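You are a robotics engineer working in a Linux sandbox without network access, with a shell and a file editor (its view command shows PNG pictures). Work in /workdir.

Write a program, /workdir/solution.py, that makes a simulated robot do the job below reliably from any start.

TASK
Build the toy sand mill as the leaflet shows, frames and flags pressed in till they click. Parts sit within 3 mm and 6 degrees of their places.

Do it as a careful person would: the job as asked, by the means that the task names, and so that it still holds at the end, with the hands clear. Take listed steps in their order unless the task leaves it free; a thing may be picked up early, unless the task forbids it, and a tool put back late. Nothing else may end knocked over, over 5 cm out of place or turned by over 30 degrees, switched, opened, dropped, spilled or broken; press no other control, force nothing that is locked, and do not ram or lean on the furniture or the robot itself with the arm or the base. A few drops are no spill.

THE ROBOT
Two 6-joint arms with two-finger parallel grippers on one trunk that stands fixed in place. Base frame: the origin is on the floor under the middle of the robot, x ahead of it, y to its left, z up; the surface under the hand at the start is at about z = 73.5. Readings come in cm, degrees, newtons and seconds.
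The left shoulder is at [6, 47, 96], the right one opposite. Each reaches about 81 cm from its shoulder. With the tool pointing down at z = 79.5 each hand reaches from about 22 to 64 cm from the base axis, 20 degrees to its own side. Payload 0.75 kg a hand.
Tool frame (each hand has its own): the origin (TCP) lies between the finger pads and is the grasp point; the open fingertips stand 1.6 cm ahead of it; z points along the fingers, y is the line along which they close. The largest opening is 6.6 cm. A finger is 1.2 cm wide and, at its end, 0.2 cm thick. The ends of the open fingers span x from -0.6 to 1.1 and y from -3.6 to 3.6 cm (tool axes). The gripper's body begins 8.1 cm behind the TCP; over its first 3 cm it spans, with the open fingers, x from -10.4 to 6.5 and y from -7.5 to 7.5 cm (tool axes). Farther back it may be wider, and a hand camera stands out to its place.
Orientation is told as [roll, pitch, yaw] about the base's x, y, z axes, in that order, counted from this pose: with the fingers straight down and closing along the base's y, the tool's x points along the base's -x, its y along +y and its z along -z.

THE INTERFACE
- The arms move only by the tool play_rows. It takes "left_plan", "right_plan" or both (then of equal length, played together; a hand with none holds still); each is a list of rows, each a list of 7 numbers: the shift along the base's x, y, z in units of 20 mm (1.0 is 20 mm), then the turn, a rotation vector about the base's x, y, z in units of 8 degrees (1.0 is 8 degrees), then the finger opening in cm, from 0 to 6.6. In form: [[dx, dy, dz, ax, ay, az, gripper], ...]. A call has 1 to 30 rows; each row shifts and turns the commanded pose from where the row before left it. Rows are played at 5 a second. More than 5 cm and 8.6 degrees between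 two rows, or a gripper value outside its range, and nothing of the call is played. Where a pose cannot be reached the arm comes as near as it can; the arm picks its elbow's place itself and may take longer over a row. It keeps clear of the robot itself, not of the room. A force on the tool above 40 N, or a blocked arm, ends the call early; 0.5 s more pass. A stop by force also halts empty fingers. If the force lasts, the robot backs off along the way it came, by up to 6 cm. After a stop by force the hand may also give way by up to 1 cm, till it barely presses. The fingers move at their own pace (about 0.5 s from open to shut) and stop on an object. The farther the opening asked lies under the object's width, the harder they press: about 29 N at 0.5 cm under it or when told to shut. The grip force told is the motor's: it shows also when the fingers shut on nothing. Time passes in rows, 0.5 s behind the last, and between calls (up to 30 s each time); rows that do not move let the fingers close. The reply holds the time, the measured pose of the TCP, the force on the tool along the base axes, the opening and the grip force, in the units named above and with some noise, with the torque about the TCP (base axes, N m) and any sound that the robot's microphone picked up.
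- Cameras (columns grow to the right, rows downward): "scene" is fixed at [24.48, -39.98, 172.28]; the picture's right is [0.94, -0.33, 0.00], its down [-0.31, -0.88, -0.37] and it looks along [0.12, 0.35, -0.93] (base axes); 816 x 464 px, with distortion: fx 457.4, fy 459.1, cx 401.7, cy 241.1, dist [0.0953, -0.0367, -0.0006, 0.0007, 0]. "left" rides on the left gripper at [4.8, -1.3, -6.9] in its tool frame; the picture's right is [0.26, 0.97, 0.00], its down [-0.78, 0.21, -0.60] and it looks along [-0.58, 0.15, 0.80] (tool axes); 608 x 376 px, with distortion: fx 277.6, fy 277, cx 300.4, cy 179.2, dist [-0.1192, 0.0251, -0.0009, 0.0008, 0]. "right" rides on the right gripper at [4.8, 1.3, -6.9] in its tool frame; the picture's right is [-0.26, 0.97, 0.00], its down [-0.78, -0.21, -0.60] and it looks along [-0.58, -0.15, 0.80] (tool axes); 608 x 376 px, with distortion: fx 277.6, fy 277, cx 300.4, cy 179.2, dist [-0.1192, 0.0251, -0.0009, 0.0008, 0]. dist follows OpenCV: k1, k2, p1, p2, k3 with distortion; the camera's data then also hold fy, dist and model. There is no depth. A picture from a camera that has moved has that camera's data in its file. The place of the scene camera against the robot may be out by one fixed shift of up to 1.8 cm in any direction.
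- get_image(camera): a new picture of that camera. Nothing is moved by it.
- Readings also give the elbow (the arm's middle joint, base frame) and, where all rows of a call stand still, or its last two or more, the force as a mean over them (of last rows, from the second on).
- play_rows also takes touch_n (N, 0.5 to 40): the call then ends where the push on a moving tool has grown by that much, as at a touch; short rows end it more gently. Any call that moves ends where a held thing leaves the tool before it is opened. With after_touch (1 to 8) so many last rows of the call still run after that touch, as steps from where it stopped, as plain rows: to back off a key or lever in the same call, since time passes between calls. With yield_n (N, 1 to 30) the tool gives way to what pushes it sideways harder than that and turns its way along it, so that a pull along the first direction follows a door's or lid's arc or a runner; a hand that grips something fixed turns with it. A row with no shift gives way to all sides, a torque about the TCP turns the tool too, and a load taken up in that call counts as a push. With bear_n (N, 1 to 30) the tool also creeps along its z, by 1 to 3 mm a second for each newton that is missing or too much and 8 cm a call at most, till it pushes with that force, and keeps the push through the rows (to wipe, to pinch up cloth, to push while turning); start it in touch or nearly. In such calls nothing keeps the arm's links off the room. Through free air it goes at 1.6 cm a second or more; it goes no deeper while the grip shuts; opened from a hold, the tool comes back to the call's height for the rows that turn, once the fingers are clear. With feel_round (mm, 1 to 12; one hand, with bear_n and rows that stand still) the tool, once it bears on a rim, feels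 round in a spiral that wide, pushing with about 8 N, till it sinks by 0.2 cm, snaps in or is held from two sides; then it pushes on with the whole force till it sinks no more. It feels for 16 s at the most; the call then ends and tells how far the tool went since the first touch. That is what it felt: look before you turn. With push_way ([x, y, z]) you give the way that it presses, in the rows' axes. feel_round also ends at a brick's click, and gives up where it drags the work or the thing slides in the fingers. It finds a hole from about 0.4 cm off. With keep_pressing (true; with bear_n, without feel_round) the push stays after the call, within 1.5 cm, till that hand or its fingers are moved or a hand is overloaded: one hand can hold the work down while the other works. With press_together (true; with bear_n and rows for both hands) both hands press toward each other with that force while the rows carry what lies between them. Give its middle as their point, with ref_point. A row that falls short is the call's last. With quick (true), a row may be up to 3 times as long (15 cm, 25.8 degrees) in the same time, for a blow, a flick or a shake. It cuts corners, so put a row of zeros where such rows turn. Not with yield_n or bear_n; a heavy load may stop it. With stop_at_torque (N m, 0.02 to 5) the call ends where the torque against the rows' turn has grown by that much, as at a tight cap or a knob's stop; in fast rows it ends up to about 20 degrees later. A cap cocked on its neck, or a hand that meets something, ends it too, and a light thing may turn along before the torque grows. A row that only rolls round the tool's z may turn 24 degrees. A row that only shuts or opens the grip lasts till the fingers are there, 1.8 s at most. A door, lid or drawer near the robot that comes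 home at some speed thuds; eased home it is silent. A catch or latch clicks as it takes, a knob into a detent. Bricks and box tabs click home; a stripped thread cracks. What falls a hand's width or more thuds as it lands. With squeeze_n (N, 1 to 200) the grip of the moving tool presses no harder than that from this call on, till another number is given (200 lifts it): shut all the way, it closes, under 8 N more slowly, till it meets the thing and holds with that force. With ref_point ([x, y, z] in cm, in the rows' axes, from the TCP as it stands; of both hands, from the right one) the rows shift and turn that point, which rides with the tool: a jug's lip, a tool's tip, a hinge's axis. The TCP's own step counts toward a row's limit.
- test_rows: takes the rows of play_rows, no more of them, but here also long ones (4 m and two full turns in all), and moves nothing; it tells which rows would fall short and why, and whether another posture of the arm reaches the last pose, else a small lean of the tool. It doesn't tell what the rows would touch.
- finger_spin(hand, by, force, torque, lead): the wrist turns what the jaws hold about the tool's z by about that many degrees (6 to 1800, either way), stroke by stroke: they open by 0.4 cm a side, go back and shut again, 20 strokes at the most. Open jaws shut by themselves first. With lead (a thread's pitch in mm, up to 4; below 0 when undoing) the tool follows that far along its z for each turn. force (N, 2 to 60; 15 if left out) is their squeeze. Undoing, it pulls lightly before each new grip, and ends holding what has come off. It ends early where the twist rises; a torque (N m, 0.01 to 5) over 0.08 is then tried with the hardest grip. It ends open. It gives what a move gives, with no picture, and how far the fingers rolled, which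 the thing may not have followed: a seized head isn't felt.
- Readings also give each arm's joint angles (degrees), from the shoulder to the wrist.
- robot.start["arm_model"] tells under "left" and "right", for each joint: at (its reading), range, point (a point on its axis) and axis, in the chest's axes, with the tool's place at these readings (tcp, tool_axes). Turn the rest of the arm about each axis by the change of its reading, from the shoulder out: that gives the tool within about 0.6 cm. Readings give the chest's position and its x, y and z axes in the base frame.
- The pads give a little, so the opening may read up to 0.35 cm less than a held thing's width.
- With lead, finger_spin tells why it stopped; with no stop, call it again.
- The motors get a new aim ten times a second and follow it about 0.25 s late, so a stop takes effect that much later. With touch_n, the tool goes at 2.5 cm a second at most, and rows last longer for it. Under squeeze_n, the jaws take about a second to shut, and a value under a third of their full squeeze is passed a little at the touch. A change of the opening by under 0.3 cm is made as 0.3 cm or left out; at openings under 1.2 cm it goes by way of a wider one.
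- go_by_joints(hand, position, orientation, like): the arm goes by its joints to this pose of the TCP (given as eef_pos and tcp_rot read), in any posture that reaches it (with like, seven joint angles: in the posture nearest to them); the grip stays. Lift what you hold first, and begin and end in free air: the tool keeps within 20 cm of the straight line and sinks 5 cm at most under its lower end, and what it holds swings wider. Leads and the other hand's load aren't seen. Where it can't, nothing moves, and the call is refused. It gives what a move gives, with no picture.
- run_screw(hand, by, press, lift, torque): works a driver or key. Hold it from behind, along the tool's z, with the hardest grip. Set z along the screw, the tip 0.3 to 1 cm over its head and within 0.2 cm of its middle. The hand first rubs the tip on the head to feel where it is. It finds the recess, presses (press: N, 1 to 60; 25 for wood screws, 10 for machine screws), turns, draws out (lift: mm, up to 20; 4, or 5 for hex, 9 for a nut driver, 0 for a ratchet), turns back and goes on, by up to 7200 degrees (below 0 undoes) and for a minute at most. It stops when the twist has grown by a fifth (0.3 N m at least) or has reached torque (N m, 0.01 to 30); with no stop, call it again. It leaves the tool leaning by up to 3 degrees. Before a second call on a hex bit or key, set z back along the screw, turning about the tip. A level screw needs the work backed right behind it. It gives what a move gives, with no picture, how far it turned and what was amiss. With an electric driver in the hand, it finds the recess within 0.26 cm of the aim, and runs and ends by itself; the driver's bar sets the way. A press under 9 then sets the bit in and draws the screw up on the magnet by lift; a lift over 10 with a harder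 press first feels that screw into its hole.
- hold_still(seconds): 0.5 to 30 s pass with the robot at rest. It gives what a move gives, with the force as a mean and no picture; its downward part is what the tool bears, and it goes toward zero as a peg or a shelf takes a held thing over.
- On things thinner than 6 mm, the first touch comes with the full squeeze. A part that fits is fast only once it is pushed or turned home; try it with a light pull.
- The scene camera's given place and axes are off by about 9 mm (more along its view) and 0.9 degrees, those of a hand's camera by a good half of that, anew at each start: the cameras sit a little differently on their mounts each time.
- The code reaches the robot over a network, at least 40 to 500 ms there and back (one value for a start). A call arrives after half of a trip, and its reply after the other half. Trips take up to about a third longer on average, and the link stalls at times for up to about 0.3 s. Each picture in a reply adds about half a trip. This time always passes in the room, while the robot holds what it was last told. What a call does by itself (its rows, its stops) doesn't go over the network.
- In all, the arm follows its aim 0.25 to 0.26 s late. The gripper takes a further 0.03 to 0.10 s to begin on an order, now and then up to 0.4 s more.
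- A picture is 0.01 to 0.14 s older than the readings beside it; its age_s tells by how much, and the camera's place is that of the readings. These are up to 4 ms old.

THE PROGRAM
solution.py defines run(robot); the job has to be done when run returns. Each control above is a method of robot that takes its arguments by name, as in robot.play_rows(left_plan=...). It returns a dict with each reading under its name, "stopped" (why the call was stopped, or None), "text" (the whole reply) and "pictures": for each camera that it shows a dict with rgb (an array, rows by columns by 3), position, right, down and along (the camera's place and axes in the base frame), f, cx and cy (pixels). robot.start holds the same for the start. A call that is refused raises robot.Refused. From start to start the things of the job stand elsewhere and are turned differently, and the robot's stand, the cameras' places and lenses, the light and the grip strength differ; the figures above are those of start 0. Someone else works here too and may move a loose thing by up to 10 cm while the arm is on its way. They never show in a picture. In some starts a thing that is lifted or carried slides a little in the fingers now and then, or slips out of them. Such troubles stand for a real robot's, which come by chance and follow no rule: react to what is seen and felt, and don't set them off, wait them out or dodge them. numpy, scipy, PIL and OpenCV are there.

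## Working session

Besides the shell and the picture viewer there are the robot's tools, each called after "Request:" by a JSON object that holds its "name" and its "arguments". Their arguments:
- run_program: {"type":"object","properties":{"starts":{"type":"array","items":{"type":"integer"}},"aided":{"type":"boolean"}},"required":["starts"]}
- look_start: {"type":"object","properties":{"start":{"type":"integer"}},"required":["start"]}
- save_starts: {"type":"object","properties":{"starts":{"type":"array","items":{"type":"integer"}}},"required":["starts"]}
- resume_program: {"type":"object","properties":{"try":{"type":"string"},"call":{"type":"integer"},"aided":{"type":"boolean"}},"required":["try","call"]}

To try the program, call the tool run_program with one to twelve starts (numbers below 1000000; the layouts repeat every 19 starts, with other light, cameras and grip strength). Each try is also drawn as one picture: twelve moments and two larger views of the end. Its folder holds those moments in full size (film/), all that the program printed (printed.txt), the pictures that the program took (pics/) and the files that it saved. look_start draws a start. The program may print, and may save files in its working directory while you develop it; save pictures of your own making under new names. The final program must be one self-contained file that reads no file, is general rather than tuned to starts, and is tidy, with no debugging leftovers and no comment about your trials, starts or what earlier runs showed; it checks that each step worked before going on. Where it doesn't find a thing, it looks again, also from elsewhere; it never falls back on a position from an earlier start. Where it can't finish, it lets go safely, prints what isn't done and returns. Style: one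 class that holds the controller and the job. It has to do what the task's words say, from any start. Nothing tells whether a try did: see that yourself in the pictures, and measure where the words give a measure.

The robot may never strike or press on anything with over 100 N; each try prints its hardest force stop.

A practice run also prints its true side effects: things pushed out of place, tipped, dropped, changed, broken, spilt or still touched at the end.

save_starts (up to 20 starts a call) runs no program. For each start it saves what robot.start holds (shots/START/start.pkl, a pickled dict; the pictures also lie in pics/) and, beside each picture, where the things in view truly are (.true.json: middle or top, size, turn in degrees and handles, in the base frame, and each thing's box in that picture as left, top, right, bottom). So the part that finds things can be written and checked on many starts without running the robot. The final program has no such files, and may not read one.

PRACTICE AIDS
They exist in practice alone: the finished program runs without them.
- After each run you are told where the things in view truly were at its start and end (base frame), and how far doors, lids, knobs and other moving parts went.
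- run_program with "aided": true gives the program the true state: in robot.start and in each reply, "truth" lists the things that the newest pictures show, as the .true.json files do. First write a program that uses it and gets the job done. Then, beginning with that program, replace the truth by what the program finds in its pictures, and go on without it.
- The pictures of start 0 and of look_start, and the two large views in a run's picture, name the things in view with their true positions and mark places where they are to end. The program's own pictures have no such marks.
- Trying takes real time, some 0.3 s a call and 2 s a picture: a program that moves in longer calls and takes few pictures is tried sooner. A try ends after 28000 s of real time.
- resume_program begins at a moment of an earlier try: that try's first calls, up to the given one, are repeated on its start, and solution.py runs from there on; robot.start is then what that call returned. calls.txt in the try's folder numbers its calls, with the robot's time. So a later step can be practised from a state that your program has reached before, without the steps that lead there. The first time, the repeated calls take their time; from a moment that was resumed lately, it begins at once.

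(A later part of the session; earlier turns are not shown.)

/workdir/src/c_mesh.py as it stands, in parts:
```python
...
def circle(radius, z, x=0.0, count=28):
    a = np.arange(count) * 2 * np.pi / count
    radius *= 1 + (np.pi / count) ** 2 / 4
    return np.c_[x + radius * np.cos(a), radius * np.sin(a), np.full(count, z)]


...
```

```bash
cd /workdir && cat src/e_vision.py && cat shapes.py && cat dev.py
```

```text
# ------------------------------------------------------------------------------------ vision

# Hue, its tolerance and the least saturation of each plastic, after white balance.
HUES = {"pink": (333, 14, 0.22), "red": (358, 11, 0.40), "orange": (19, 6.5, 0.52), "yellow": (48, 8.5, 0.52),
        "green": (137, 16, 0.27), "blue": (219, 14, 0.38), "purple": (272, 22, 0.28)}


def soft(value, width):
    return np.clip(0.5 + value / width, 0, 1)


def white_of(rgb):
    """Colour of the brightest neutral surfaces in a picture."""
    pixels = cv2.blur(rgb, (3, 3))[::2, ::2].reshape(-1, 3).astype(np.float32)
    pixels = pixels[pixels.min(1) > 0.72 * pixels.max(1)]
    pixels = pixels[pixels.max(1) < 253]
    return np.median(pixels[pixels[:, 0] >= np.percentile(pixels[:, 0], 88)], 0)


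def make_view(picture, white, camera_pose):
    """A white-balanced picture with its lens and its pose."""
    image = picture["rgb"].astype(np.float32) / white.astype(np.float32)
    hsv = cv2.cvtColor(cv2.GaussianBlur(image, (0, 0), 0.7), cv2.COLOR_RGB2HSV)
    dark = soft(0.38 - hsv[..., 2], 0.08) * soft(0.10 - hsv[..., 1] * hsv[..., 2], 0.03)
    return SimpleNamespace(
        image=image, hsv=hsv, masks={"black": dark}, blocked=np.zeros(dark.shape, np.float32),
        pose=camera_pose, prior=camera_pose, stiffness=None, size=np.array(dark.shape[::-1]),
        focal=np.array([picture["f"], picture.get("fy", picture["f"])]),
        centre=np.array([picture["cx"], picture["cy"]]), lens=np.array(picture.get("dist", np.zeros(5)), float))


def colour_mask(view, colour):
    """How much each pixel looks like this plastic, from 0 to 1."""
    if colour not in view.masks:
        hue, saturation, value = cv2.split(view.hsv)
        if colour == "white":
            greenish = cv2.GaussianBlur(view.image[..., 1] - view.image[..., 0], (0, 0), 1.0) / (value + 0.02)
            mask = soft(0.17 - saturation, 0.08) * soft(value - 0.45, 0.15) * soft(0.06 - greenish, 0.04)
        else:
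            middle, tolerance, least = HUES[colour]
            mask = (soft(tolerance - np.abs(wrap(hue - middle)), 3) * soft(saturation - least, 0.12)
                    * soft(saturation * value - 0.09, 0.04))
        view.masks[colour] = mask.astype(np.float32)
    return view.masks[colour]


def project(view, points):
    """Pixels of points that are given in the camera's own axes."""
    xy = np.clip(points[..., :2] / np.maximum(points[..., 2:], 0.1), -3, 3)
    x, y = xy[..., 0], xy[..., 1]
    k1, k2, p1, p2, k3 = view.lens
    r2 = x * x + y * y
    gain = np.maximum(1 + r2 * (k1 + r2 * (k2 + r2 * k3)), 0.6)
    bent = np.stack([x * gain + 2 * p1 * x * y + p2 * (r2 + 2 * x * x),
                     y * gain + 2 * p2 * x * y + p1 * (r2 + 2 * y * y)], -1)
    return bent * view.focal + view.centre


def pixels_of(view, points):
    return project(view, apply(inv(view.pose), points))


def on_level(view, pixels, z):
    """Points at height z that these pixels show."""
    matrix = np.array([[view.focal[0], 0, view.centre[0]], [0, view.focal[1], view.centre[1]], [0, 0, 1]])
    xy = cv2.undistortPoints(np.asarray(pixels, float).reshape(-1, 1, 2), matrix, view.lens)[:, 0]
    rays = np.c_[xy, np.ones(len(xy))] @ view.pose[:3, :3].T
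    return view.pose[:3, 3] + rays * ((z - view.pose[2, 3]) / np.minimum(rays[:, 2:], -0.02))


def sample(image, pixels):
    """Values of an image at an array of pixels that has two or three axes."""
    grid = np.ascontiguousarray(pixels if pixels.ndim == 3 else pixels[None], np.float32)
    if not grid.size:
        return np.zeros(pixels.shape[:-1] + image.shape[2:], np.float32)
    values = cv2.remap(image, grid, None, cv2.INTER_LINEAR, borderMode=cv2.BORDER_REPLICATE)
    return values if pixels.ndim == 3 else values[0]


def in_picture(view, pixels, margin=4):
    return ((pixels > margin) & (pixels < view.size - 1 - margin)).all(-1)


def screen_of(shape, relative):
    """The faces of a mesh that are turned to the camera, made ready for `behind`."""
    front = ((inv(relative)[:3, 3] - shape.anchors) * shape.normals).sum(1) > 0
    corners = apply(relative, shape.triangles[front[shape.owners]])
    sides = np.cross(np.roll(corners, -1, 1), np.roll(corners, -2, 1))
    volume = (sides[:, 0] * corners[:, 0]).sum(1)
    keep = np.abs(volume) > 1e-6
    flat = (corners[..., :2] / np.maximum(corners[..., 2:], 0.1)).reshape(-1, 2)
    return SimpleNamespace(
        front=front, low=flat.min(0, initial=9), high=flat.max(0, initial=-9),
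        signs=-np.sign(volume[keep]).astype(np.float32),
        sides=(sides[keep] / volume[keep, None, None]).transpose(1, 0, 2).astype(np.float32))


def behind(screen, points):
    """Which of these points, in the camera's axes, the screen hides."""
    flat = points[:, :2] / np.maximum(points[:, 2:], 0.1)
    near = np.flatnonzero(((flat > screen.low) & (flat < screen.high)).all(1))
    hidden = np.zeros(len(points), bool)
    a, b, c = screen.sides @ points[near].T.astype(np.float32)
    hidden[near] = screen.signs @ ((a > 0) & (b > 0) & (c > 0) & (a + b + c > 1.003)) > 0.5
    return hidden


def visible_edges(view, parts, spacing=4.0):
    """For each part, points on the edges that the camera sees, in the part's own axes."""
    relatives = [inv(view.pose) @ part.pose for part in parts]
    screens = [screen_of(part.kind.mesh, relative) for part, relative in zip(parts, relatives)]
    cores = [screen_of(part.kind.core, relative) for part, relative in zip(parts, relatives) if part.kind.core]
    found = []
    for part, relative, screen in zip(parts, relatives, screens):
        shape = part.kind.mesh
        first, second = screen.front[shape.first], screen.front[shape.second]
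        edges = np.flatnonzero((first != second) & shape.convex | first & second & shape.sharp)
        start = np.where(first[edges, None], shape.start[edges], shape.end[edges])
        run = np.where(first[edges, None], shape.end[edges], shape.start[edges]) - start
        ends = project(view, apply(relative, np.array([start, start + run])))
        length = np.minimum(norm(ends[1] - ends[0], axis=1), 600) + 1e-9
        total = np.cumsum(length)
        marks = np.arange(spacing / 2, length.sum() - 1e-6, spacing)
        index = np.searchsorted(total, marks)
        points = start[index] + run[index] * (1 - (total[index] - marks) / length[index])[:, None]
        along, rim = unit(run[index]), (first != second)[edges][index]
        seen = apply(relative, points)
        pixels = project(view, seen)
        keep = np.flatnonzero((seen[:, 2] > 2) & in_picture(view, pixels) & (sample(view.blocked, pixels) < 0.5))
        for other in screens + cores:
            keep = keep[~behind(other, seen[keep])]
        points, along, rim, seen = points[keep], along[keep], rim[keep], seen[keep]
        beside = 30 * (seen + unit(np.cross(seen, along @ relative[:3, :3].T)) * seen[:, 2:] * 2.5 / view.focal[0])
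        outline = rim.copy()
        for other, cover in zip(parts, screens):
            if other.kind.colour == part.kind.colour:
                outline[outline] = ~behind(cover, beside[outline])
        if part.kind.core:
            outline[outline] = ~behind(screen_of(part.kind.core, relative), beside[outline])
        found.append(SimpleNamespace(part=part, points=points, along=along, rim=rim, outline=outline))
    return found


def edge_pixels(view, part_pose, points, along):
    """Pixels of edge points and the edges' outward normals in the picture."""
    relative = inv(view.pose) @ part_pose
    pixels = project(view, apply(relative, points))
    tangent = unit(project(view, apply(relative, points + 0.01 * along)) - pixels)
    return pixels, np.c_[-tangent[:, 1], tangent[:, 0]]


def best_peak(response, steps, reach):
    """Place and height of each row's best local maximum, nearer ones preferred."""
    left, middle, right = response[:, :-2], response[:, 1:-1], response[:, 2:]
    steps = steps[1:-1]
    merit = np.where((middle >= left) & (middle > right), middle, 0) * np.exp(-0.7 * (steps / reach) ** 2)
    rows, best = np.arange(len(merit)), merit.argmax(1)
    a, b, c = left[rows, best], middle[rows, best], right[rows, best]
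    fraction = np.clip(0.5 * (a - c) / np.minimum(a - 2 * b + c, -1e-9), -0.5, 0.5)
    return steps[best] + fraction * (steps[1] - steps[0]), np.where(merit[rows, best] > 0, b, 0)


def colour_steps(view, colour, pixels, normals, reach):
    """Distance along each normal to where the part's colour ends, with a weight."""
    steps = np.arange(-reach - 3.0, reach + 4.0)
    line = pixels[:, None] + normals[:, None] * steps[:, None]
    mask = sample(colour_mask(view, colour), line)
    beyond = np.maximum(mask, sample(view.blocked, line))
    response = 0.6 * (mask[:, 1:-3] - beyond[:, 3:-1]) + 0.4 * (mask[:, :-4] - beyond[:, 4:])
    distance, height = best_peak(response, steps[2:-2], reach)
    return distance, soft(height - 0.4, 0.4)


def sharp_steps(view, colour, pixels, normals, rim, reach):
    """Distance along each normal to the nearest clear edge on the part's colour, with a weight."""
    steps = np.arange(-reach - 1.0, reach + 1.1, 0.5)
    line = pixels[:, None] + normals[:, None] * steps[:, None]
    tangents = np.c_[normals[:, 1], -normals[:, 0]][:, None]
    colours = sum(sample(view.image, line + k * tangents) for k in (-1.2, 0, 1.2)) / 3
    colours = cv2.GaussianBlur(colours, (5, 1), 0.9, borderType=cv2.BORDER_REPLICATE)
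    distance, height = best_peak(norm(colours[:, 2:] - colours[:, :-2], axis=2), steps[1:-1], reach)
    mask = colour_mask(view, colour)
    inner, outer = (pixels + normals * (distance[:, None] + k) for k in (-2.0, 2.0))
    belongs = np.maximum(sample(mask, inner), sample(mask, outer) * ~rim)
    return distance, soft(belongs - 0.35, 0.4) * soft(height - 0.055, 0.07) * np.where(rim, 1.0, 0.6)


def stiffness(shift, rotation):
    """Weight of a prior with these spreads in cm and degrees, each one number or three."""
    return np.diag(1 / np.r_[np.broadcast_to(shift, 3), np.broadcast_to(rotation, 3)] ** 2)


def measure(view, edges, reach):
    """Where the picture shows the edges of one part, as pixels with normals and weights."""
    part = edges.part
    coarse = reach > 4
    pick = edges.outline if coarse and part.kind.colour != "white" else np.ones(len(edges.points), bool)
    points = edges.points[pick]
    if not len(points):
        return None
    pixels, normals = edge_pixels(view, part.pose, points, edges.along[pick])
    if coarse and part.kind.colour != "white":
        distance, weight = colour_steps(view, part.kind.colour, pixels, normals, reach)
    else:
        distance, weight = sharp_steps(view, part.kind.colour, pixels, normals, edges.rim[pick], reach)
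    return SimpleNamespace(view=view, part=part, points=points, normals=normals, weight=weight, error=distance,
                           outline=edges.outline[pick], target=pixels + normals * distance[:, None])


def adjust(free, matches, scale):
    """One robust Gauss-Newton step for the free poses.  Returns their information matrix."""
    slot = {id(thing): slice(6 * k, 6 * k + 6) for k, thing in enumerate(free)}
    matrix, vector = np.zeros((6 * len(free), 6 * len(free))), np.zeros(6 * len(free))
    for thing in free:
        matrix[slot[id(thing)], slot[id(thing)]] = thing.stiffness
        vector[slot[id(thing)]] = thing.stiffness @ offset(thing.pose, thing.prior)
    for match in matches:
        world = apply(match.part.pose, match.points)
        pixels = pixels_of(match.view, world[None] + np.vstack([0 * Z, 0.01 * np.eye(3)])[:, None])
        slope = ((pixels[1:] - pixels[0]) * match.normals).sum(2).T / 0.01
        match.error = ((match.target - pixels[0]) * match.normals).sum(1)
        weight = match.weight / (1 + (match.error / scale) ** 2) ** 2 / scale ** 2
        blocks = [(slot[id(thing)], sign * np.c_[slope, np.radians(np.cross(world - thing.pose[:3, 3], slope))])
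                  for thing, sign in ((match.part, 1), (match.view, -1)) if id(thing) in slot]
        for rows, a in blocks:
            vector[rows] += a.T @ (weight * match.error)
            for columns, b in blocks:
                matrix[rows, columns] += a.T @ (weight[:, None] * b)
    step = np.linalg.solve(matrix, vector)
    for thing in free:
        thing.pose = moved(thing.pose, *step[slot[id(thing)]].reshape(2, 3))
    return matrix


def fit(views, parts, reaches=(12, 7, 4, 2.5, 2), spacing=4.0):
    """Moves the views and parts that have a stiffness till the meshes' edges lie on the pictures'.

    Leaves in each view and part `support`, the count of its outline points that were found,
    and `score`, their share; the free ones also get `spread`, the covariance of their pose.
    """
    free = [thing for thing in (*views, *parts) if thing.stiffness is not None]
    for reach in reaches:
        matches = [measure(view, edges, reach) for view in views for edges in visible_edges(view, parts, spacing)]
        matches = [match for match in matches if match]
        for factor in (1.0, 0.7, 0.55):
            matrix = adjust(free, matches, reach * factor)
    spread = np.linalg.inv(matrix)
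    for k, thing in enumerate(free):
        thing.spread = spread[6 * k:6 * k + 6, 6 * k:6 * k + 6]
    for thing in (*views, *parts):
        own = [match for match in matches if match.view is thing or match.part is thing]
        thing.support = sum(int((m.outline & (m.weight > 0.3) & (np.abs(m.error) < 1.2)).sum()) for m in own)
        thing.score = thing.support / max(sum(int(m.outline.sum()) for m in own), 1)
    return matches


def best_shift(view, edge_sets, reach):
    """The shift in pixels that lays the outlines best on their colours, and how well (up to 1)."""
    steps = np.arange(-reach, reach + 1, 2.0)
    shifts = np.stack(np.meshgrid(steps, steps), -1).reshape(-1, 1, 2)
    merit, count = np.zeros(len(shifts)), 0
    for edges in edge_sets:
        pick = edges.outline
        pixels, normals = edge_pixels(view, edges.part.pose, edges.points[pick], edges.along[pick])
        mask = colour_mask(view, edges.part.kind.colour)
        merit += (sample(mask, shifts + pixels - 3 * normals) - sample(mask, shifts + pixels + 3 * normals)).sum(1)
        count += len(pixels)
    merit *= 1 - 0.15 * (norm(shifts[:, 0], axis=1) / max(reach, 1)) ** 2
    return shifts[merit.argmax(), 0], merit.max() / max(count, 15)


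Z_TO_X=np.array([[0.,0,1],[1,0,0],[0,1,0]])
def basin(p):
    f=loft([rounded(8.5-p['i0'],6-p['i0'],p['r']-p['i0'],0),rounded(8.5-p['i1'],6-p['i1'],p['r']-p['i1'],p['z1']),rounded(8.5,6,p['r'],p['h']),rounded(8.5-p['w'],6-p['w'],p['r']-p['w'],p['h']),rounded(8.5-p['w']-.2,6-p['w']-.2,p['r']-p['w']-.2,p['fl']+.25),rounded(8.5-p['w']-.35,6-p['w']-.35,p['r']-p['w']-.35,p['fl']+.06),rounded(8.5-p['w']-.6,6-p['w']-.6,p['r']-p['w']-.6,p['fl'])])
    for s in (-1,1):
        x=s*p['sx']
        f+=block(rectangle(p['bx'],p['by'],p['fl'],x),rectangle(p['bx'],p['by'],1.6,x),blind=[[rectangle(p['hx'],p['hy'],1.6,x),rectangle(p['hx']-p['c'],p['hy']-p['c'],1.6-p['cz'],x),rectangle(p['hx']-p['c'],p['hy']-p['c'],p['hz'],x)]])
    f+=loft([circle(p['ro'],p['fl']),circle(p['ro'],p['rz']),circle(p['ri'],p['rz']),circle(p['ri'],p['fl']+.001)])
    return f
def frame(p):
    H=p['H']; top=H+p['ph']; y=p['py']; w=p['pw']; c=p['pc']
    half=[(p['tw'],0),(2.2,0),(2.2,H),(p['mw'],H),(p['sw'],H-p['md']),(p['sw'],p['sz'])][1:]
    o=half+[(-a,b) for a,b in half[::-1]]
    f=placed(plate(np.array(o),.4),Z_TO_X)
    for s in (-1,1): f+=loft([rectangle(p['px'],w,H,0,s*y),rectangle(p['px'],w,top-p['pz'],0,s*y),rectangle(p['px']-c,w-c,top,0,s*y)])
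    f+=loft([rectangle(p['tx']-p['tc'],p['tw']-p['tc'],-p['td']),rectangle(p['tx'],p['tw'],-p['td']+p['tz']),rectangle(p['tx'],p['tw'],0)])
    return f
def deck(p):
    c=p['c']; zz=1.2-p['cz']
    th=[[rectangle(p['a']+c,p['b']+c,1.2,x,y),rectangle(p['a'],p['b'],zz,x,y),rectangle(p['a'],p['b'],0,x,y)] for x in(-p['x'],p['x']) for y in (-p['y'],p['y'])]
    th.append([circle(p['r']+p['rc'],1.2,count=20),circle(p['r'],zz,count=20),circle(p['r'],0,count=20)])
    if 'fr' in p: bl=[[circle(p['fr']+c,1.2,x,12),circle(p['fr'],zz,x,12),circle(p['fr'],p['z'],x,12)] for x in(-p['fx'],p['fx'])]
    else: bl=[[rectangle(p['sa']+c,p['sb']+c,1.2,x),rectangle(p['sa'],p['sb'],zz,x),rectangle(p['sa'],p['sb'],p['z'],x)] for x in(-p['x'],p['x'])]
    return block(rectangle(5.6,2.6,0),rectangle(5.6,2.6,1.2),th,bl)
def cup(p): return lathe([(p['r0'],0),(2.1,1.8),(p['r1'],1.8),(p['r2'],p['z'])])
def wheel(p):
    f=lathe([(p['ra'],-4.9),(p['ra'],-p['hl']),(p['rh'],-p['hl']),(p['rh'],p['hl']),(p['ra'],p['hl']),(p['ra'],4.9)],14)
    for s in (-1,1):
        a,b=sorted((s*p['w'],s*(p['w']-p['t']))); f+=lathe([(p['R'],a),(p['R'],b)])
    return placed(f,Z_TO_X)
def funnel(p):
    top=5.1-p['sl']
    return lathe([(p['rs0'],-p['sl']),(p['rs'],-p['sl']+.2),(p['rs'],0),(p['rc'],0),(p['rc'],p['ch']),(p['rn'],p['ch']),(p['rk'],p['kz']),(2.9,top),(2.9-p['t'],top),(p['rk']-p['t2'],p['kz2']),(p['rn']-p['t'],p['ch']+.1)])
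def sieve(p):
    top=2.7-p['d']
    f=loft([circle(r,z) for r,z in [(p['r0'],-p['d']),(p['r1'],0),(2.9,0),(2.9,p['t']),(p['ri'],p['t']),(p['ri0'],-p['d']+.1)]])
    return f+lathe([(p['rk'],-p['d']+.1),(p['rk'],top-p['c']),(p['rk']-p['c'],top)],16)
def flag(p):
    top=8.5-p['pl']
    f=lathe([(p['rp']-.08,-p['pl']),(p['rp'],-p['pl']+.15),(p['rp'],0),(p['rc'],0),(p['rc'],p['ch']),(p['r'],p['ch']),(p['r'],top)],14)
    return f+placed(plate(np.array([(p['r'],p['z0']),(p['x'],p['z1']),(p['r'],p['z2'])]),p['t']),turn([90,0,0]))
FR=dict(ph=.8,py=1.75,pw=.35,px=.35,pc=.1,pz=.2,tw=.85,td=.9,tx=.35,tc=.1,tz=.2,mw=.8,md=.6,sw=.4)
DK=dict(c=.12,cz=.15,a=.4,b=.4,x=4.2,y=1.75,r=.9,rc=.12,z=.2)
SH={'basin':(basin,dict(i0=.5,i1=.15,z1=.4,r=2.,h=1.2,w=.25,fl=.3,sx=4.2,bx=1.1,by=2.5,hx=.52,hy=1.05,c=.12,cz=.15,hz=.6,ro=2.25,ri=2.05,rz=.9),'blue'),
'red frame':(frame,dict(FR,H=8.1,sz=4.5),'red'),'orange frame':(frame,dict(FR,H=5.9,sz=2.9),'orange'),
'green deck':(deck,dict(DK,sa=.4,sb=.92),'green'),'white deck':(deck,dict(DK,fr=.33,fx=4.2),'white'),
'cup':(cup,dict(r0=1.9,r1=1.88,r2=1.7,z=.25),'pink'),
'yellow wheel':(wheel,dict(ra=.27,rh=.6,hl=3.6,w=1.3,t=.15,R=3.),'yellow'),'purple wheel':(wheel,dict(ra=.27,rh=.6,hl=3.6,w=1.3,t=.15,R=2.3),'purple'),
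'funnel':(funnel,dict(sl=1.1,rs0=.7,rs=.8,rc=1.35,ch=.3,rn=1.,rk=2.8,kz=2.8,kz2=2.85,t=.2,t2=.2),'red'),
'sieve':(sieve,dict(d=.6,r0=2.4,r1=2.55,t=.25,ri=2.2,ri0=2.15,rk=.55,c=.08),'yellow'),
'flag':(flag,dict(pl=.9,rp=.28,rc=.65,ch=.3,r=.3,z0=5.6,z1=6.6,z2=7.5,x=2.55,t=.05),'green')}
NAMES={'blue mill basin':'basin','pink catch cup':'cup','large yellow wheel':'yellow wheel','small purple wheel':'purple wheel','green mill deck':'green deck','white mill deck':'white deck','red mill funnel':'funnel','yellow mill sieve':'sieve','tall red frame':'red frame','short orange frame':'orange frame','green flag':'flag'}
def fingers(p,width):
    f=[]
    for s in (1,-1):
        rings=[]
        for z,xa,xb,yi,t in ((-1.6,p['xa1'],p['xb1'],p['y1'],p['t1']),(p['z'],p['xa'],p['xb'],p['y'],p['t'])):
            rings.append(rectangle((xb-xa)/2,t/2,z,(xa+xb)/2,s*(width/2*p['k']+yi+t/2)))
        f+=loft(rings)
    return f
FG=dict(z=1.6,xa=-.35,xb=.85,y=0.,t=.2,xa1=-1.4,xb1=1.9,y1=.1,t1=1.2,k=1.)
import glob,pickle,json,sys,time,os
for _f in ('a_geom','b_kin','c_mesh','e_vision'): exec(open(f'/workdir/src/{_f}.py').read())
np.set_printoptions(suppress=True,precision=2,linewidth=170)
NS=SimpleNamespace
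def cam_pose(p):
    R=np.array([p['right'],p['down'],p['along']]).T; U,_,V=np.linalg.svd(R); return pose(p['position'],U@V)
def draw(view,parts,size=380,focus=None,matches=None,label='',pad=12):
    E=visible_edges(view,parts,2.0)
    P=[pixels_of(view,apply(e.part.pose,e.points)) for e in E]
    F=np.vstack([p for p,e in zip(P,E) if focus is None or any(e.part is f for f in focus)]+[np.zeros((0,2))])
    if not len(F): F=np.array([[0,0],view.size])
    c=(F.min(0)+F.max(0))/2; h=(F.max(0)-F.min(0)).max()/2+pad; s=-size/2/h
    if view.size[0]>700: s=-s
    im=(np.clip(view.image[...,::-1]*.85,0,1)**.8*255).astype(np.uint8)
    im=cv2.warpAffine(im,np.array([[s,0,size/2-c[0]*s],[0,s,size/2-c[1]*s]]),(size,size),flags=cv2.INTER_CUBIC)
    for p,e in zip(P,E):
        for q,o in zip((p-c)*s+size/2,e.outline):
            cv2.circle(im,(int(q[0]*8),int(q[1]*8)),5,(255,255,0) if o else ((255,255,255) if e.part.kind.colour!='white' else (0,0,255)),-1,cv2.LINE_AA,3)
    cv2.putText(im,label,(4,14),0,0.45,(0,0,0),3); cv2.putText(im,label,(4,14),0,0.45,(0,255,255),1)
    return im
def sheet(ims,cols,name='/workdir/tmp/m.png'):
    ims=list(ims)
    while len(ims)%cols: ims.append(ims[0]*0)
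    cv2.imwrite(name,np.vstack([np.hstack(ims[i:i+cols]) for i in range(0,len(ims),cols)]))
```

View /workdir/start0/pics/000_scene.png

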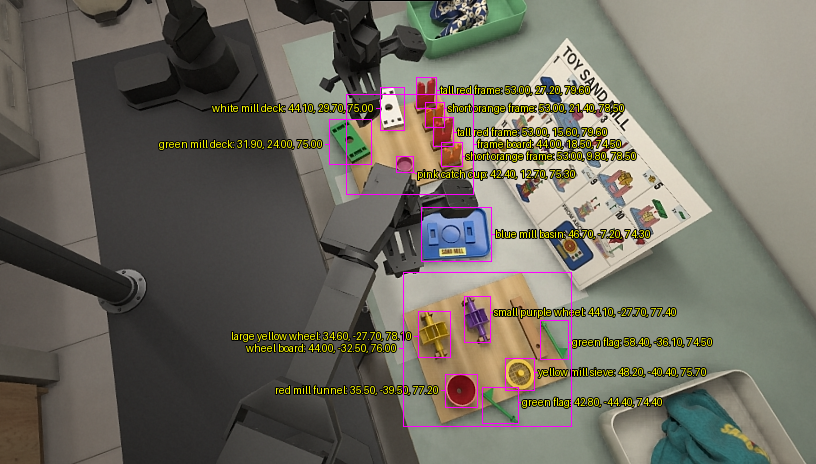

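```bash
cd /workdir && cat base.py e5.py tmp/pfit.py tmp/mont.py && ls start0 start0/pics shots/0 shots/0/pics && cat shots/0/pics/000_scene.true.json | head -c 5000
```

```text
import numpy as np, cv2, pickle, json
from scipy.spatial.transform import Rotation as Rot
R0=np.diag([-1.,1.,-1.])
def rpy(r,p,y): return Rot.from_euler('xyz',[r,p,y],degrees=True).as_matrix()@R0
class B:
    def __init__(s,robot):
        s.r=robot; s.last=robot.start; s.n=0
        s.cmd={h:s.pose(h) for h in('left','right')}
        s.g={h:6.6 for h in s.cmd}
        s.log=[]
    def pose(s,h):
        return np.array(s.last[h+'_eef_pos'],float), rpy(*s.last[h+'_tcp_rot'])
    def rows(s,h,p,R,g,n):
        p0,Ra=s.cmd[h]
        d=(np.array(p)-p0)/2/n; w=np.degrees(Rot.from_matrix(R@Ra.T).as_rotvec())/8/n
        return [list(map(float,[*d,*w,g])) for _ in range(n)]
    def need(s,h,p,R,step):
        p0,Ra=s.cmd[h]
        return max(1,int(np.ceil(np.linalg.norm(np.array(p)-p0)/step)),int(np.ceil(np.degrees(Rot.from_matrix(R@Ra.T).magnitude())/8)))
    def go(s,step=3.0,hold=0,**kw):
        T={h:kw.pop(h) for h in('left','right') if h in kw}
        T={h:(np.array(t[0],float),s.cmd[h][1] if len(t)<2 or t[1] is None else t[1],s.g[h] if len(t)<3 else t[2]) for h,t in T.items()}
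        n=max(s.need(h,t[0],t[1],step) for h,t in T.items())
        P={h:s.rows(h,*t,n)+[[0]*6+[t[2]]]*hold for h,t in T.items()}
        for i in range(0,n+hold,30):
            s.last=s.r.play_rows(**{h+'_plan':P[h][i:i+30] for h in P},**kw)
            if s.last['stopped']: print('STOP',s.last['stopped']); break
        for h,t in T.items(): s.cmd[h]=(t[0],t[1]); s.g[h]=t[2]
        return s.last
    def pic(s,c,tag=''):
        o=s.r.get_image(camera=c)
        s.log.append((tag,c,o,{k:v for k,v in s.last.items() if k!='pictures'},dict(s.cmd)))
        return o
    def save(s):
        pickle.dump(s.log,open('log.pkl','wb'))
    def goj(s,h,p,R,g=None,hold=0,**kw):
        q1=ik(h,p,R); return s.goq(h,q1,g,hold,**kw)
    def goq(s,h,q1,g=None,hold=0,n=1,**kw):
        q0=ik(h,*s.cmd[h]); g=s.g[h] if g is None else g
        while True:
            P=[fk(h,q0+(q1-q0)*t) for t in np.linspace(0,1,n+1)]
            rows=[[*((b[0]-a[0])/2),*(np.degrees(Rot.from_matrix(b[1]@a[1].T).as_rotvec())/8),g] for a,b in zip(P,P[1:])]
            A=np.array(rows)
            if np.linalg.norm(A[:,:3],axis=1).max()<1.6 and np.linalg.norm(A[:,3:6],axis=1).max()<1.05: break
            n+=1
        rows=A.tolist()+[[0]*6+[g]]*hold
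        for i in range(0,len(rows),30):
            s.last=s.r.play_rows(**{h+'_plan':rows[i:i+30]},**kw)
            if s.last['stopped']: print('STOP',s.last['stopped']); raise SystemExit
        s.cmd[h]=P[-1]; s.g[h]=g
        return s.last
import pickle,os
def run(robot):
    last=robot.start; D=[]; print(os.getcwd(),os.path.exists('/workdir/dev.py'),os.cpu_count())
    def rd(h): return pose(last[h+'_eef_pos'],Rotation.from_euler('xyz',last[h+'_tcp_rot'],degrees=True).as_matrix()@DOWN)
    cmd={h:pose(last[h+'_eef_pos'],DOWN) for h in SIDE}
    def go(h,q1,n=1):
        nonlocal last
        q0=inverse(h,cmd[h]); P=[forward(h,q0+(q1-q0)*t) for t in np.linspace(0,1,n+1)]
        last=robot.play_rows(**{h+'_plan':[[*map(float,offset(a,b)/[2,2,2,8,8,8]),3.] for a,b in zip(P,P[1:])]}); cmd[h]=P[-1]
    for h,p,az,tilt in (('left',[34,-2,92],-45,20),('right',[34,-6,97],45,20)):
      for ff,gain in ((0,.9),(.45,.8),(.8,.6)):
        rng=np.random.default_rng(1)
        T=pose(p,turn(Z*az)@turn(-Y*tilt)@DOWN); eq=np.array([0,.45,-.2,0,1.,0]); fr=np.array([.25,.95,.45,.35,.5,.4])*ff
        go(h,inverse(h,moved(T,3*Z)),12); go(h,inverse(h,T),3)
        for k in range(10):
            T=moved(T,[*rng.normal(0,.2,2),-rng.choice([0,.2,.6])],rng.normal(0,.7,3)); qs=inverse(h,T)
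            for i in range(4):
                q=inverse(h,rd(h)); d=np.tanh((qs-q)/.15); qc=qs-eq+fr*d; go(h,qc)
                q2=inverse(h,rd(h)); eq+=gain*(q2-qs)
                D.append((h,ff,k,i,qs,q,qc,q2,offset(T,rd(h)),last[h+'_wrist_force'],last[h+'_moment'],last['time']))
      go(h,inverse(h,pose([30,-35*SIDE[h],103],DOWN)),15)
    pickle.dump(D,open('log.pkl','wb'))
import sys; sys.path.insert(0,'/workdir')
from init import *
def attach(m,pts):
    d=m.end-m.start; t=np.clip(((pts[:,None]-m.start)*d).sum(2)/(d*d).sum(1),0,1)
    e=norm(m.start+t[...,None]*d-pts[:,None],axis=2).argmin(1); return e,t[np.arange(len(pts)),e][:,None]
def pfit(obs,p,mk,reaches,sig=.15,fixed=(),filt=None):
    # obs: list of (view, group, partpose, arg); group has pose/prior/stiffness (camera)
    keys=[k for k in p if k not in fixed]; p0=dict(p); G=list({id(o[1]):o[1] for o in obs}.values()); n=len(keys)
    for reach in reaches:
        A=np.zeros((n+6*len(G),)*2); b=np.zeros(len(A)); A[:n,:n]=np.eye(n)/sig**2; b[:n]=[(p0[k]-p[k])/sig**2 for k in keys]
        for i,g in enumerate(G):
            s=slice(n+6*i,n+6*i+6); A[s,s]=g.stiffness; b[s]=g.stiffness@offset(g.pose,g.prior)
        cache={}; errs=[]
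        for v,g,pp,arg in obs:
            if arg not in cache: cache[arg]=(mk(p,arg),[mk(dict(p,**{k:p[k]+.003}),arg).mesh for k in keys])
            k,ms=cache[arg]; v.pose=g.pose; part=NS(kind=k,pose=pp); v.part=part
            E=visible_edges(v,[part],2.5)[0]
            if filt:
                kp=filt(E.points); E=NS(part=part,points=E.points[kp],along=E.along[kp],rim=E.rim[kp],outline=E.outline[kp])
            m=measure(v,E,reach)
            if not m: continue
            e,t=attach(k.mesh,m.points); w=apply(pp,m.points)
            px=pixels_of(v,w[None]+np.vstack([0*Z,.01*np.eye(3)])[:,None]); sl=((px[1:]-px[0])*m.normals).sum(2).T/.01
            J=np.zeros((len(w),len(A)))
            for j,mm in enumerate(ms): J[:,j]=((apply(pp,mm.start[e]*(1-t)+mm.end[e]*t)-w)*sl).sum(1)/.003
            i=[id(x) for x in G].index(id(g)); J[:,n+6*i:n+6*i+6]=-np.c_[sl,np.radians(np.cross(w-v.pose[:3,3],sl))]
            sc=reach*.6; wt=m.weight/(1+(m.error/sc)**2)**2/sc**2
            A+=J.T@(wt[:,None]*J); b+=J.T@(wt*m.error); errs.append(np.median(np.abs(m.error[m.weight>.3])))
        d=np.linalg.solve(A,b)
        for j,k in enumerate(keys): p[k]+=d[j]
        for i,g in enumerate(G): g.pose=moved(g.pose,*d[n+6*i:n+6*i+6].reshape(2,3))
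    sd=np.sqrt(np.diag(np.linalg.inv(A)))
    print(' '.join(f'{k}={p[k]:.3f}({sd[j]:.2f})' for j,k in enumerate(keys)),'| err',np.round(errs,2))
    return p
MOUNT={h:pose([4.8,1.3*s,-6.9],(lambda U,_,V:U@V)(*np.linalg.svd(np.array([[-.2565*s,.9665,0],[-.7756,-.2059*s,-.5967],[-.5767,-.1531*s,.8025]]).T))) for h,s in SIDE.items()}
if __name__=='__main__':
    obs=[]; GR={}
    for s in range(19):
        st=pickle.load(open(f'shots/{s}/start.pkl','rb'))
        for c in SIDE:
            W=white_of(st['pictures'][c]['rgb']); g=GR[s,c]=NS(pose=MOUNT[c],prior=MOUNT[c],stiffness=stiffness(.3,.3),W=W)
            obs.append((make_view(st['pictures'][c],W,g.pose),g,np.eye(4),round(st[c+'_width'],2)))
    L=pickle.load(open('runs/005_start14/log.pkl','rb'))
    for tag,c,o,last,cmd in L:
        if tag=='fingers' and last[c+'_width']>1:
            print(last[c+'_width'],last[c+'_grasp_force'],end='; ')
            obs.append((make_view(o['pictures'][c],GR[14,c].W,MOUNT[c]),GR[14,c],np.eye(4),last[c+'_width']))
    mk=lambda p,w:NS(mesh=mesh(fingers(p,w)),colour='black',core=None)
    p=pfit(obs,dict(FG),mk,[25,20,15,10,10,7,7,5,4,4,3,3,2,2,2],sig=.3,fixed=('k',),filt=lambda P:P[:,2]>-1.5)
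    for c in SIDE:
        O=np.array([offset(g.prior,g.pose) for k,g in GR.items() if k[1]==c]); print(c,O.mean(0),O.std(0),np.abs(O).max(0),O[14])
    pickle.dump((p,{k:g.pose for k,g in GR.items()}),open('tmp/fing.pkl','wb'))
    sheet([draw(o[0],[o[0].part],500) for o in (obs[0],obs[3],obs[11],obs[-7],obs[-2],obs[-1])],3)
import sys, cv2, numpy as np, glob, os
# mont.py out cols scale files...
out,cols,sc=sys.argv[1],int(sys.argv[2]),float(sys.argv[3])
ims=[]
for f in sys.argv[4:]:
    im=cv2.imread(f)
    im=cv2.resize(im,(int(608*sc),int(376*sc)),interpolation=cv2.INTER_CUBIC)
    if 'scene' not in f and os.environ.get('ROT','1')=='1': im=im[::-1,::-1].copy()
    cv2.putText(im,os.path.basename(f)[:-4],(5,18),0,0.55,(0,255,255),1)
    ims.append(im)
while len(ims)%cols: ims.append(ims[0]*0)
cv2.imwrite(out,np.vstack([np.hstack(ims[i:i+cols]) for i in range(0,len(ims),cols)]))
shots/0:
pics
start.pkl

shots/0/pics:
000_left.json
000_left.png
000_left.true.json
000_right.json
000_right.png
000_right.true.json
000_scene.json
000_scene.png
000_scene.true.json

start0:
pics

start0/pics:
000_left.json
000_left.png
000_right.json
000_right.png
000_scene.json
000_scene.png
{"time_s": 0.0, "things": [{"name": "blue mill basin", "centre": [46.7, -7.2, 74.3], "size": [17.0, 12.0, 1.6], "yaw": -16.0, "tilt": 0, "foot_top_z": [73.5, 75.1], "box": [421, 207, 491, 261]}, {"name": "pink catch cup", "centre": [42.4, 12.7, 75.3], "size": [4.2, 4.2, 1.8], "yaw": -171.0, "tilt": 0, "foot_top_z": [74.4, 76.2], "box": [396, 156, 413, 172]}, {"name": "large yellow wheel", "centre": [34.6, -27.7, 78.1], "size": [9.8, 6.0, 6.0], "yaw": -90.0, "tilt": 11, "foot_top_z": [74.6, 81.6], "box": [418, 311, 450, 357]}, {"name": "green mill deck", "centre": [31.9, 24.0, 75.0], "size": [11.2, 5.2,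 1.2], "yaw": 103.0, "tilt": 0, "foot_top_z": [74.4, 75.6], "box": [329, 119, 371, 164]}, {"name": "small purple wheel", "centre": [44.1, -27.7, 77.4], "size": [9.8, 4.6, 4.6], "yaw": -90.0, "tilt": 11, "foot_top_z": [74.7, 80.1], "box": [464, 296, 490, 342]}, {"name": "white mill deck", "centre": [44.1, 29.7, 75.0], "size": [11.2, 5.2, 1.2], "yaw": -95.0, "tilt": 0, "foot_top_z": [74.4, 75.6], "box": [380, 87, 404, 130]}, {"name": "red mill funnel", "centre": [35.5, -39.5, 77.2], "size": [5.8, 5.8, 5.1], "yaw": -90.0, "tilt": 0, "foot_top_z": [74.7, 79.8], "box": [445, 374, 477, 407]}, {"name": "yellow mill sieve", "centre": [48.2, -40.4, 75.7], "size": [5.8, 5.8, 2.7], "yaw": 5.0, "tilt": 0, "foot_top_z": [74.4, 77.1], "box": [505, 358, 534, 390]}, {"name": "tall red frame", "centre": [53.0, 27.2, 79.6], "size": [0.8, 4.4, 9.8], "yaw": -90.0, "tilt": 0, "foot_top_z": [74.7, 84.5], "box": [416, 77, 436, 108]}, {"name": "tall red frame", "centre": [53.0, 15.6, 79.6], "size": [0.8, 4.4, 9.8], "yaw": -90.0, "tilt": 0, "foot_top_z": [74.7, 84.5], "box": [433, 117, 453, 146]}, {"name": "short orange frame", "centre": [53.0, 21.4, 78.5], "size": [0.8, 4.4, 7.6], "yaw": -90.0, "tilt": 0, "foot_top_z": [74.7, 82.3], "box": [425, 102, 444, 127]}, {"name": "short orange frame", "centre": [53.0, 9.8, 78.5], "size": [0.8, 4.4, 7.6], "yaw": -90.0, "tilt": 0, "foot_top_z": [74.7, 82.3], "box": [441, 142, 462, 166]}, {"name": "green flag", "centre": [58.4, -36.1, 74.5], "size": [3.2, 1.3, 8.5], "yaw": 7.0, "tilt": 93, "foot_top_z": [73.0, 76.0], "box": [540, 320, 568, 359]}, {"name": "green flag", "centre": [42.8, -44.4, 74.4], "size": [3.2, 1.3, 8.5], "yaw": 34.0, "tilt": 83, "foot_top_z": [72.9, 75.8], "box": [482, 387, 518, 423]}, {"name": "frame board", "centre": [44.0, 18.5, 74.5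], "size": [23.0, 28.0, 2.1], "yaw": -90.0, "tilt": 0, "foot_top_z": [73.5, 75.6], "box": [346, 94, 473, 194]}, {"name": "wheel board", "centre": [44.0, -32.5, 76.0], "size": [23.0, 28.0, 5.1], "yaw": -90.0, "tilt": 0, "foot_top_z": [73.5, 78.6], "box": [403, 272, 571, 426]}]}
```

```bash
cd /workdir && python tmp/mont.py tmp/m.png 3 0.9 shots/0/pics/000_left.png shots/0/pics/000_right.png shots/4/pics/000_right.png shots/9/pics/000_left.png shots/9/pics/000_right.png shots/5/pics/000_right.png; cat > tmp/lay.py <<'E'
import json,cv2,numpy as np,glob
ims=[]
COL={'blue':(255,120,0),'pink':(200,120,255),'large':(0,220,220),'small':(200,0,150),'green':(0,170,0),'white':(255,255,255),'red':(0,0,220),'yellow':(0,200,255),'tall':(0,0,220),'short':(0,120,255),'frame':(90,130,160),'wheel':(90,130,160)}
for s in range(19):
    T={}
    for f in glob.glob(f'shots/{s}/pics/*.true.json'):
        for t in json.load(open(f))['things']: T[t['name'],tuple(t['centre'])]=t
    im=np.full((190,400,3),70,np.uint8); k=3.4
    px=lambda x,y:(int(200-y*k),int(190-(x-17)*k))
    for t in sorted(T.values(),key=lambda t:-t['size'][1]):
        c=np.array(t['centre'][:2]); sx,sy,sz=t['size']; a=np.radians(t['yaw'])
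        if 'flag' in t['name'] and t['tilt']>45: sy=sz
        R=np.array([[np.cos(a),-np.sin(a)],[np.sin(a),np.cos(a)]])
        col=COL[t['name'].split()[0]]
        if any(w in t['name'] for w in('cup','funnel','sieve')): cv2.circle(im,px(*c),int(sx/2*k),col,-1 if t['tilt']<30 else 2)
        else: cv2.fillPoly(im,[np.array([px(*(c+R@[i*sx/2,j*sy/2])) for i,j in((1,1),(-1,1),(-1,-1),(1,-1))])],col)
    for y in(47,-47):
        for r in(45,58): cv2.circle(im,px(6,y),int(r*k),(160,160,160),1)
    cv2.putText(im,str(s),(3,14),0,.5,(255,255,255)); im[-1]=0; im[:,-1]=0
    ims.append(im)
ims.append(ims[0]*0)
cv2.imwrite('tmp/lay.png',np.vstack([np.hstack(ims[i:i+4]) for i in range(0,20,4)]))
E
python tmp/lay.py
```

```text
(no output)
```

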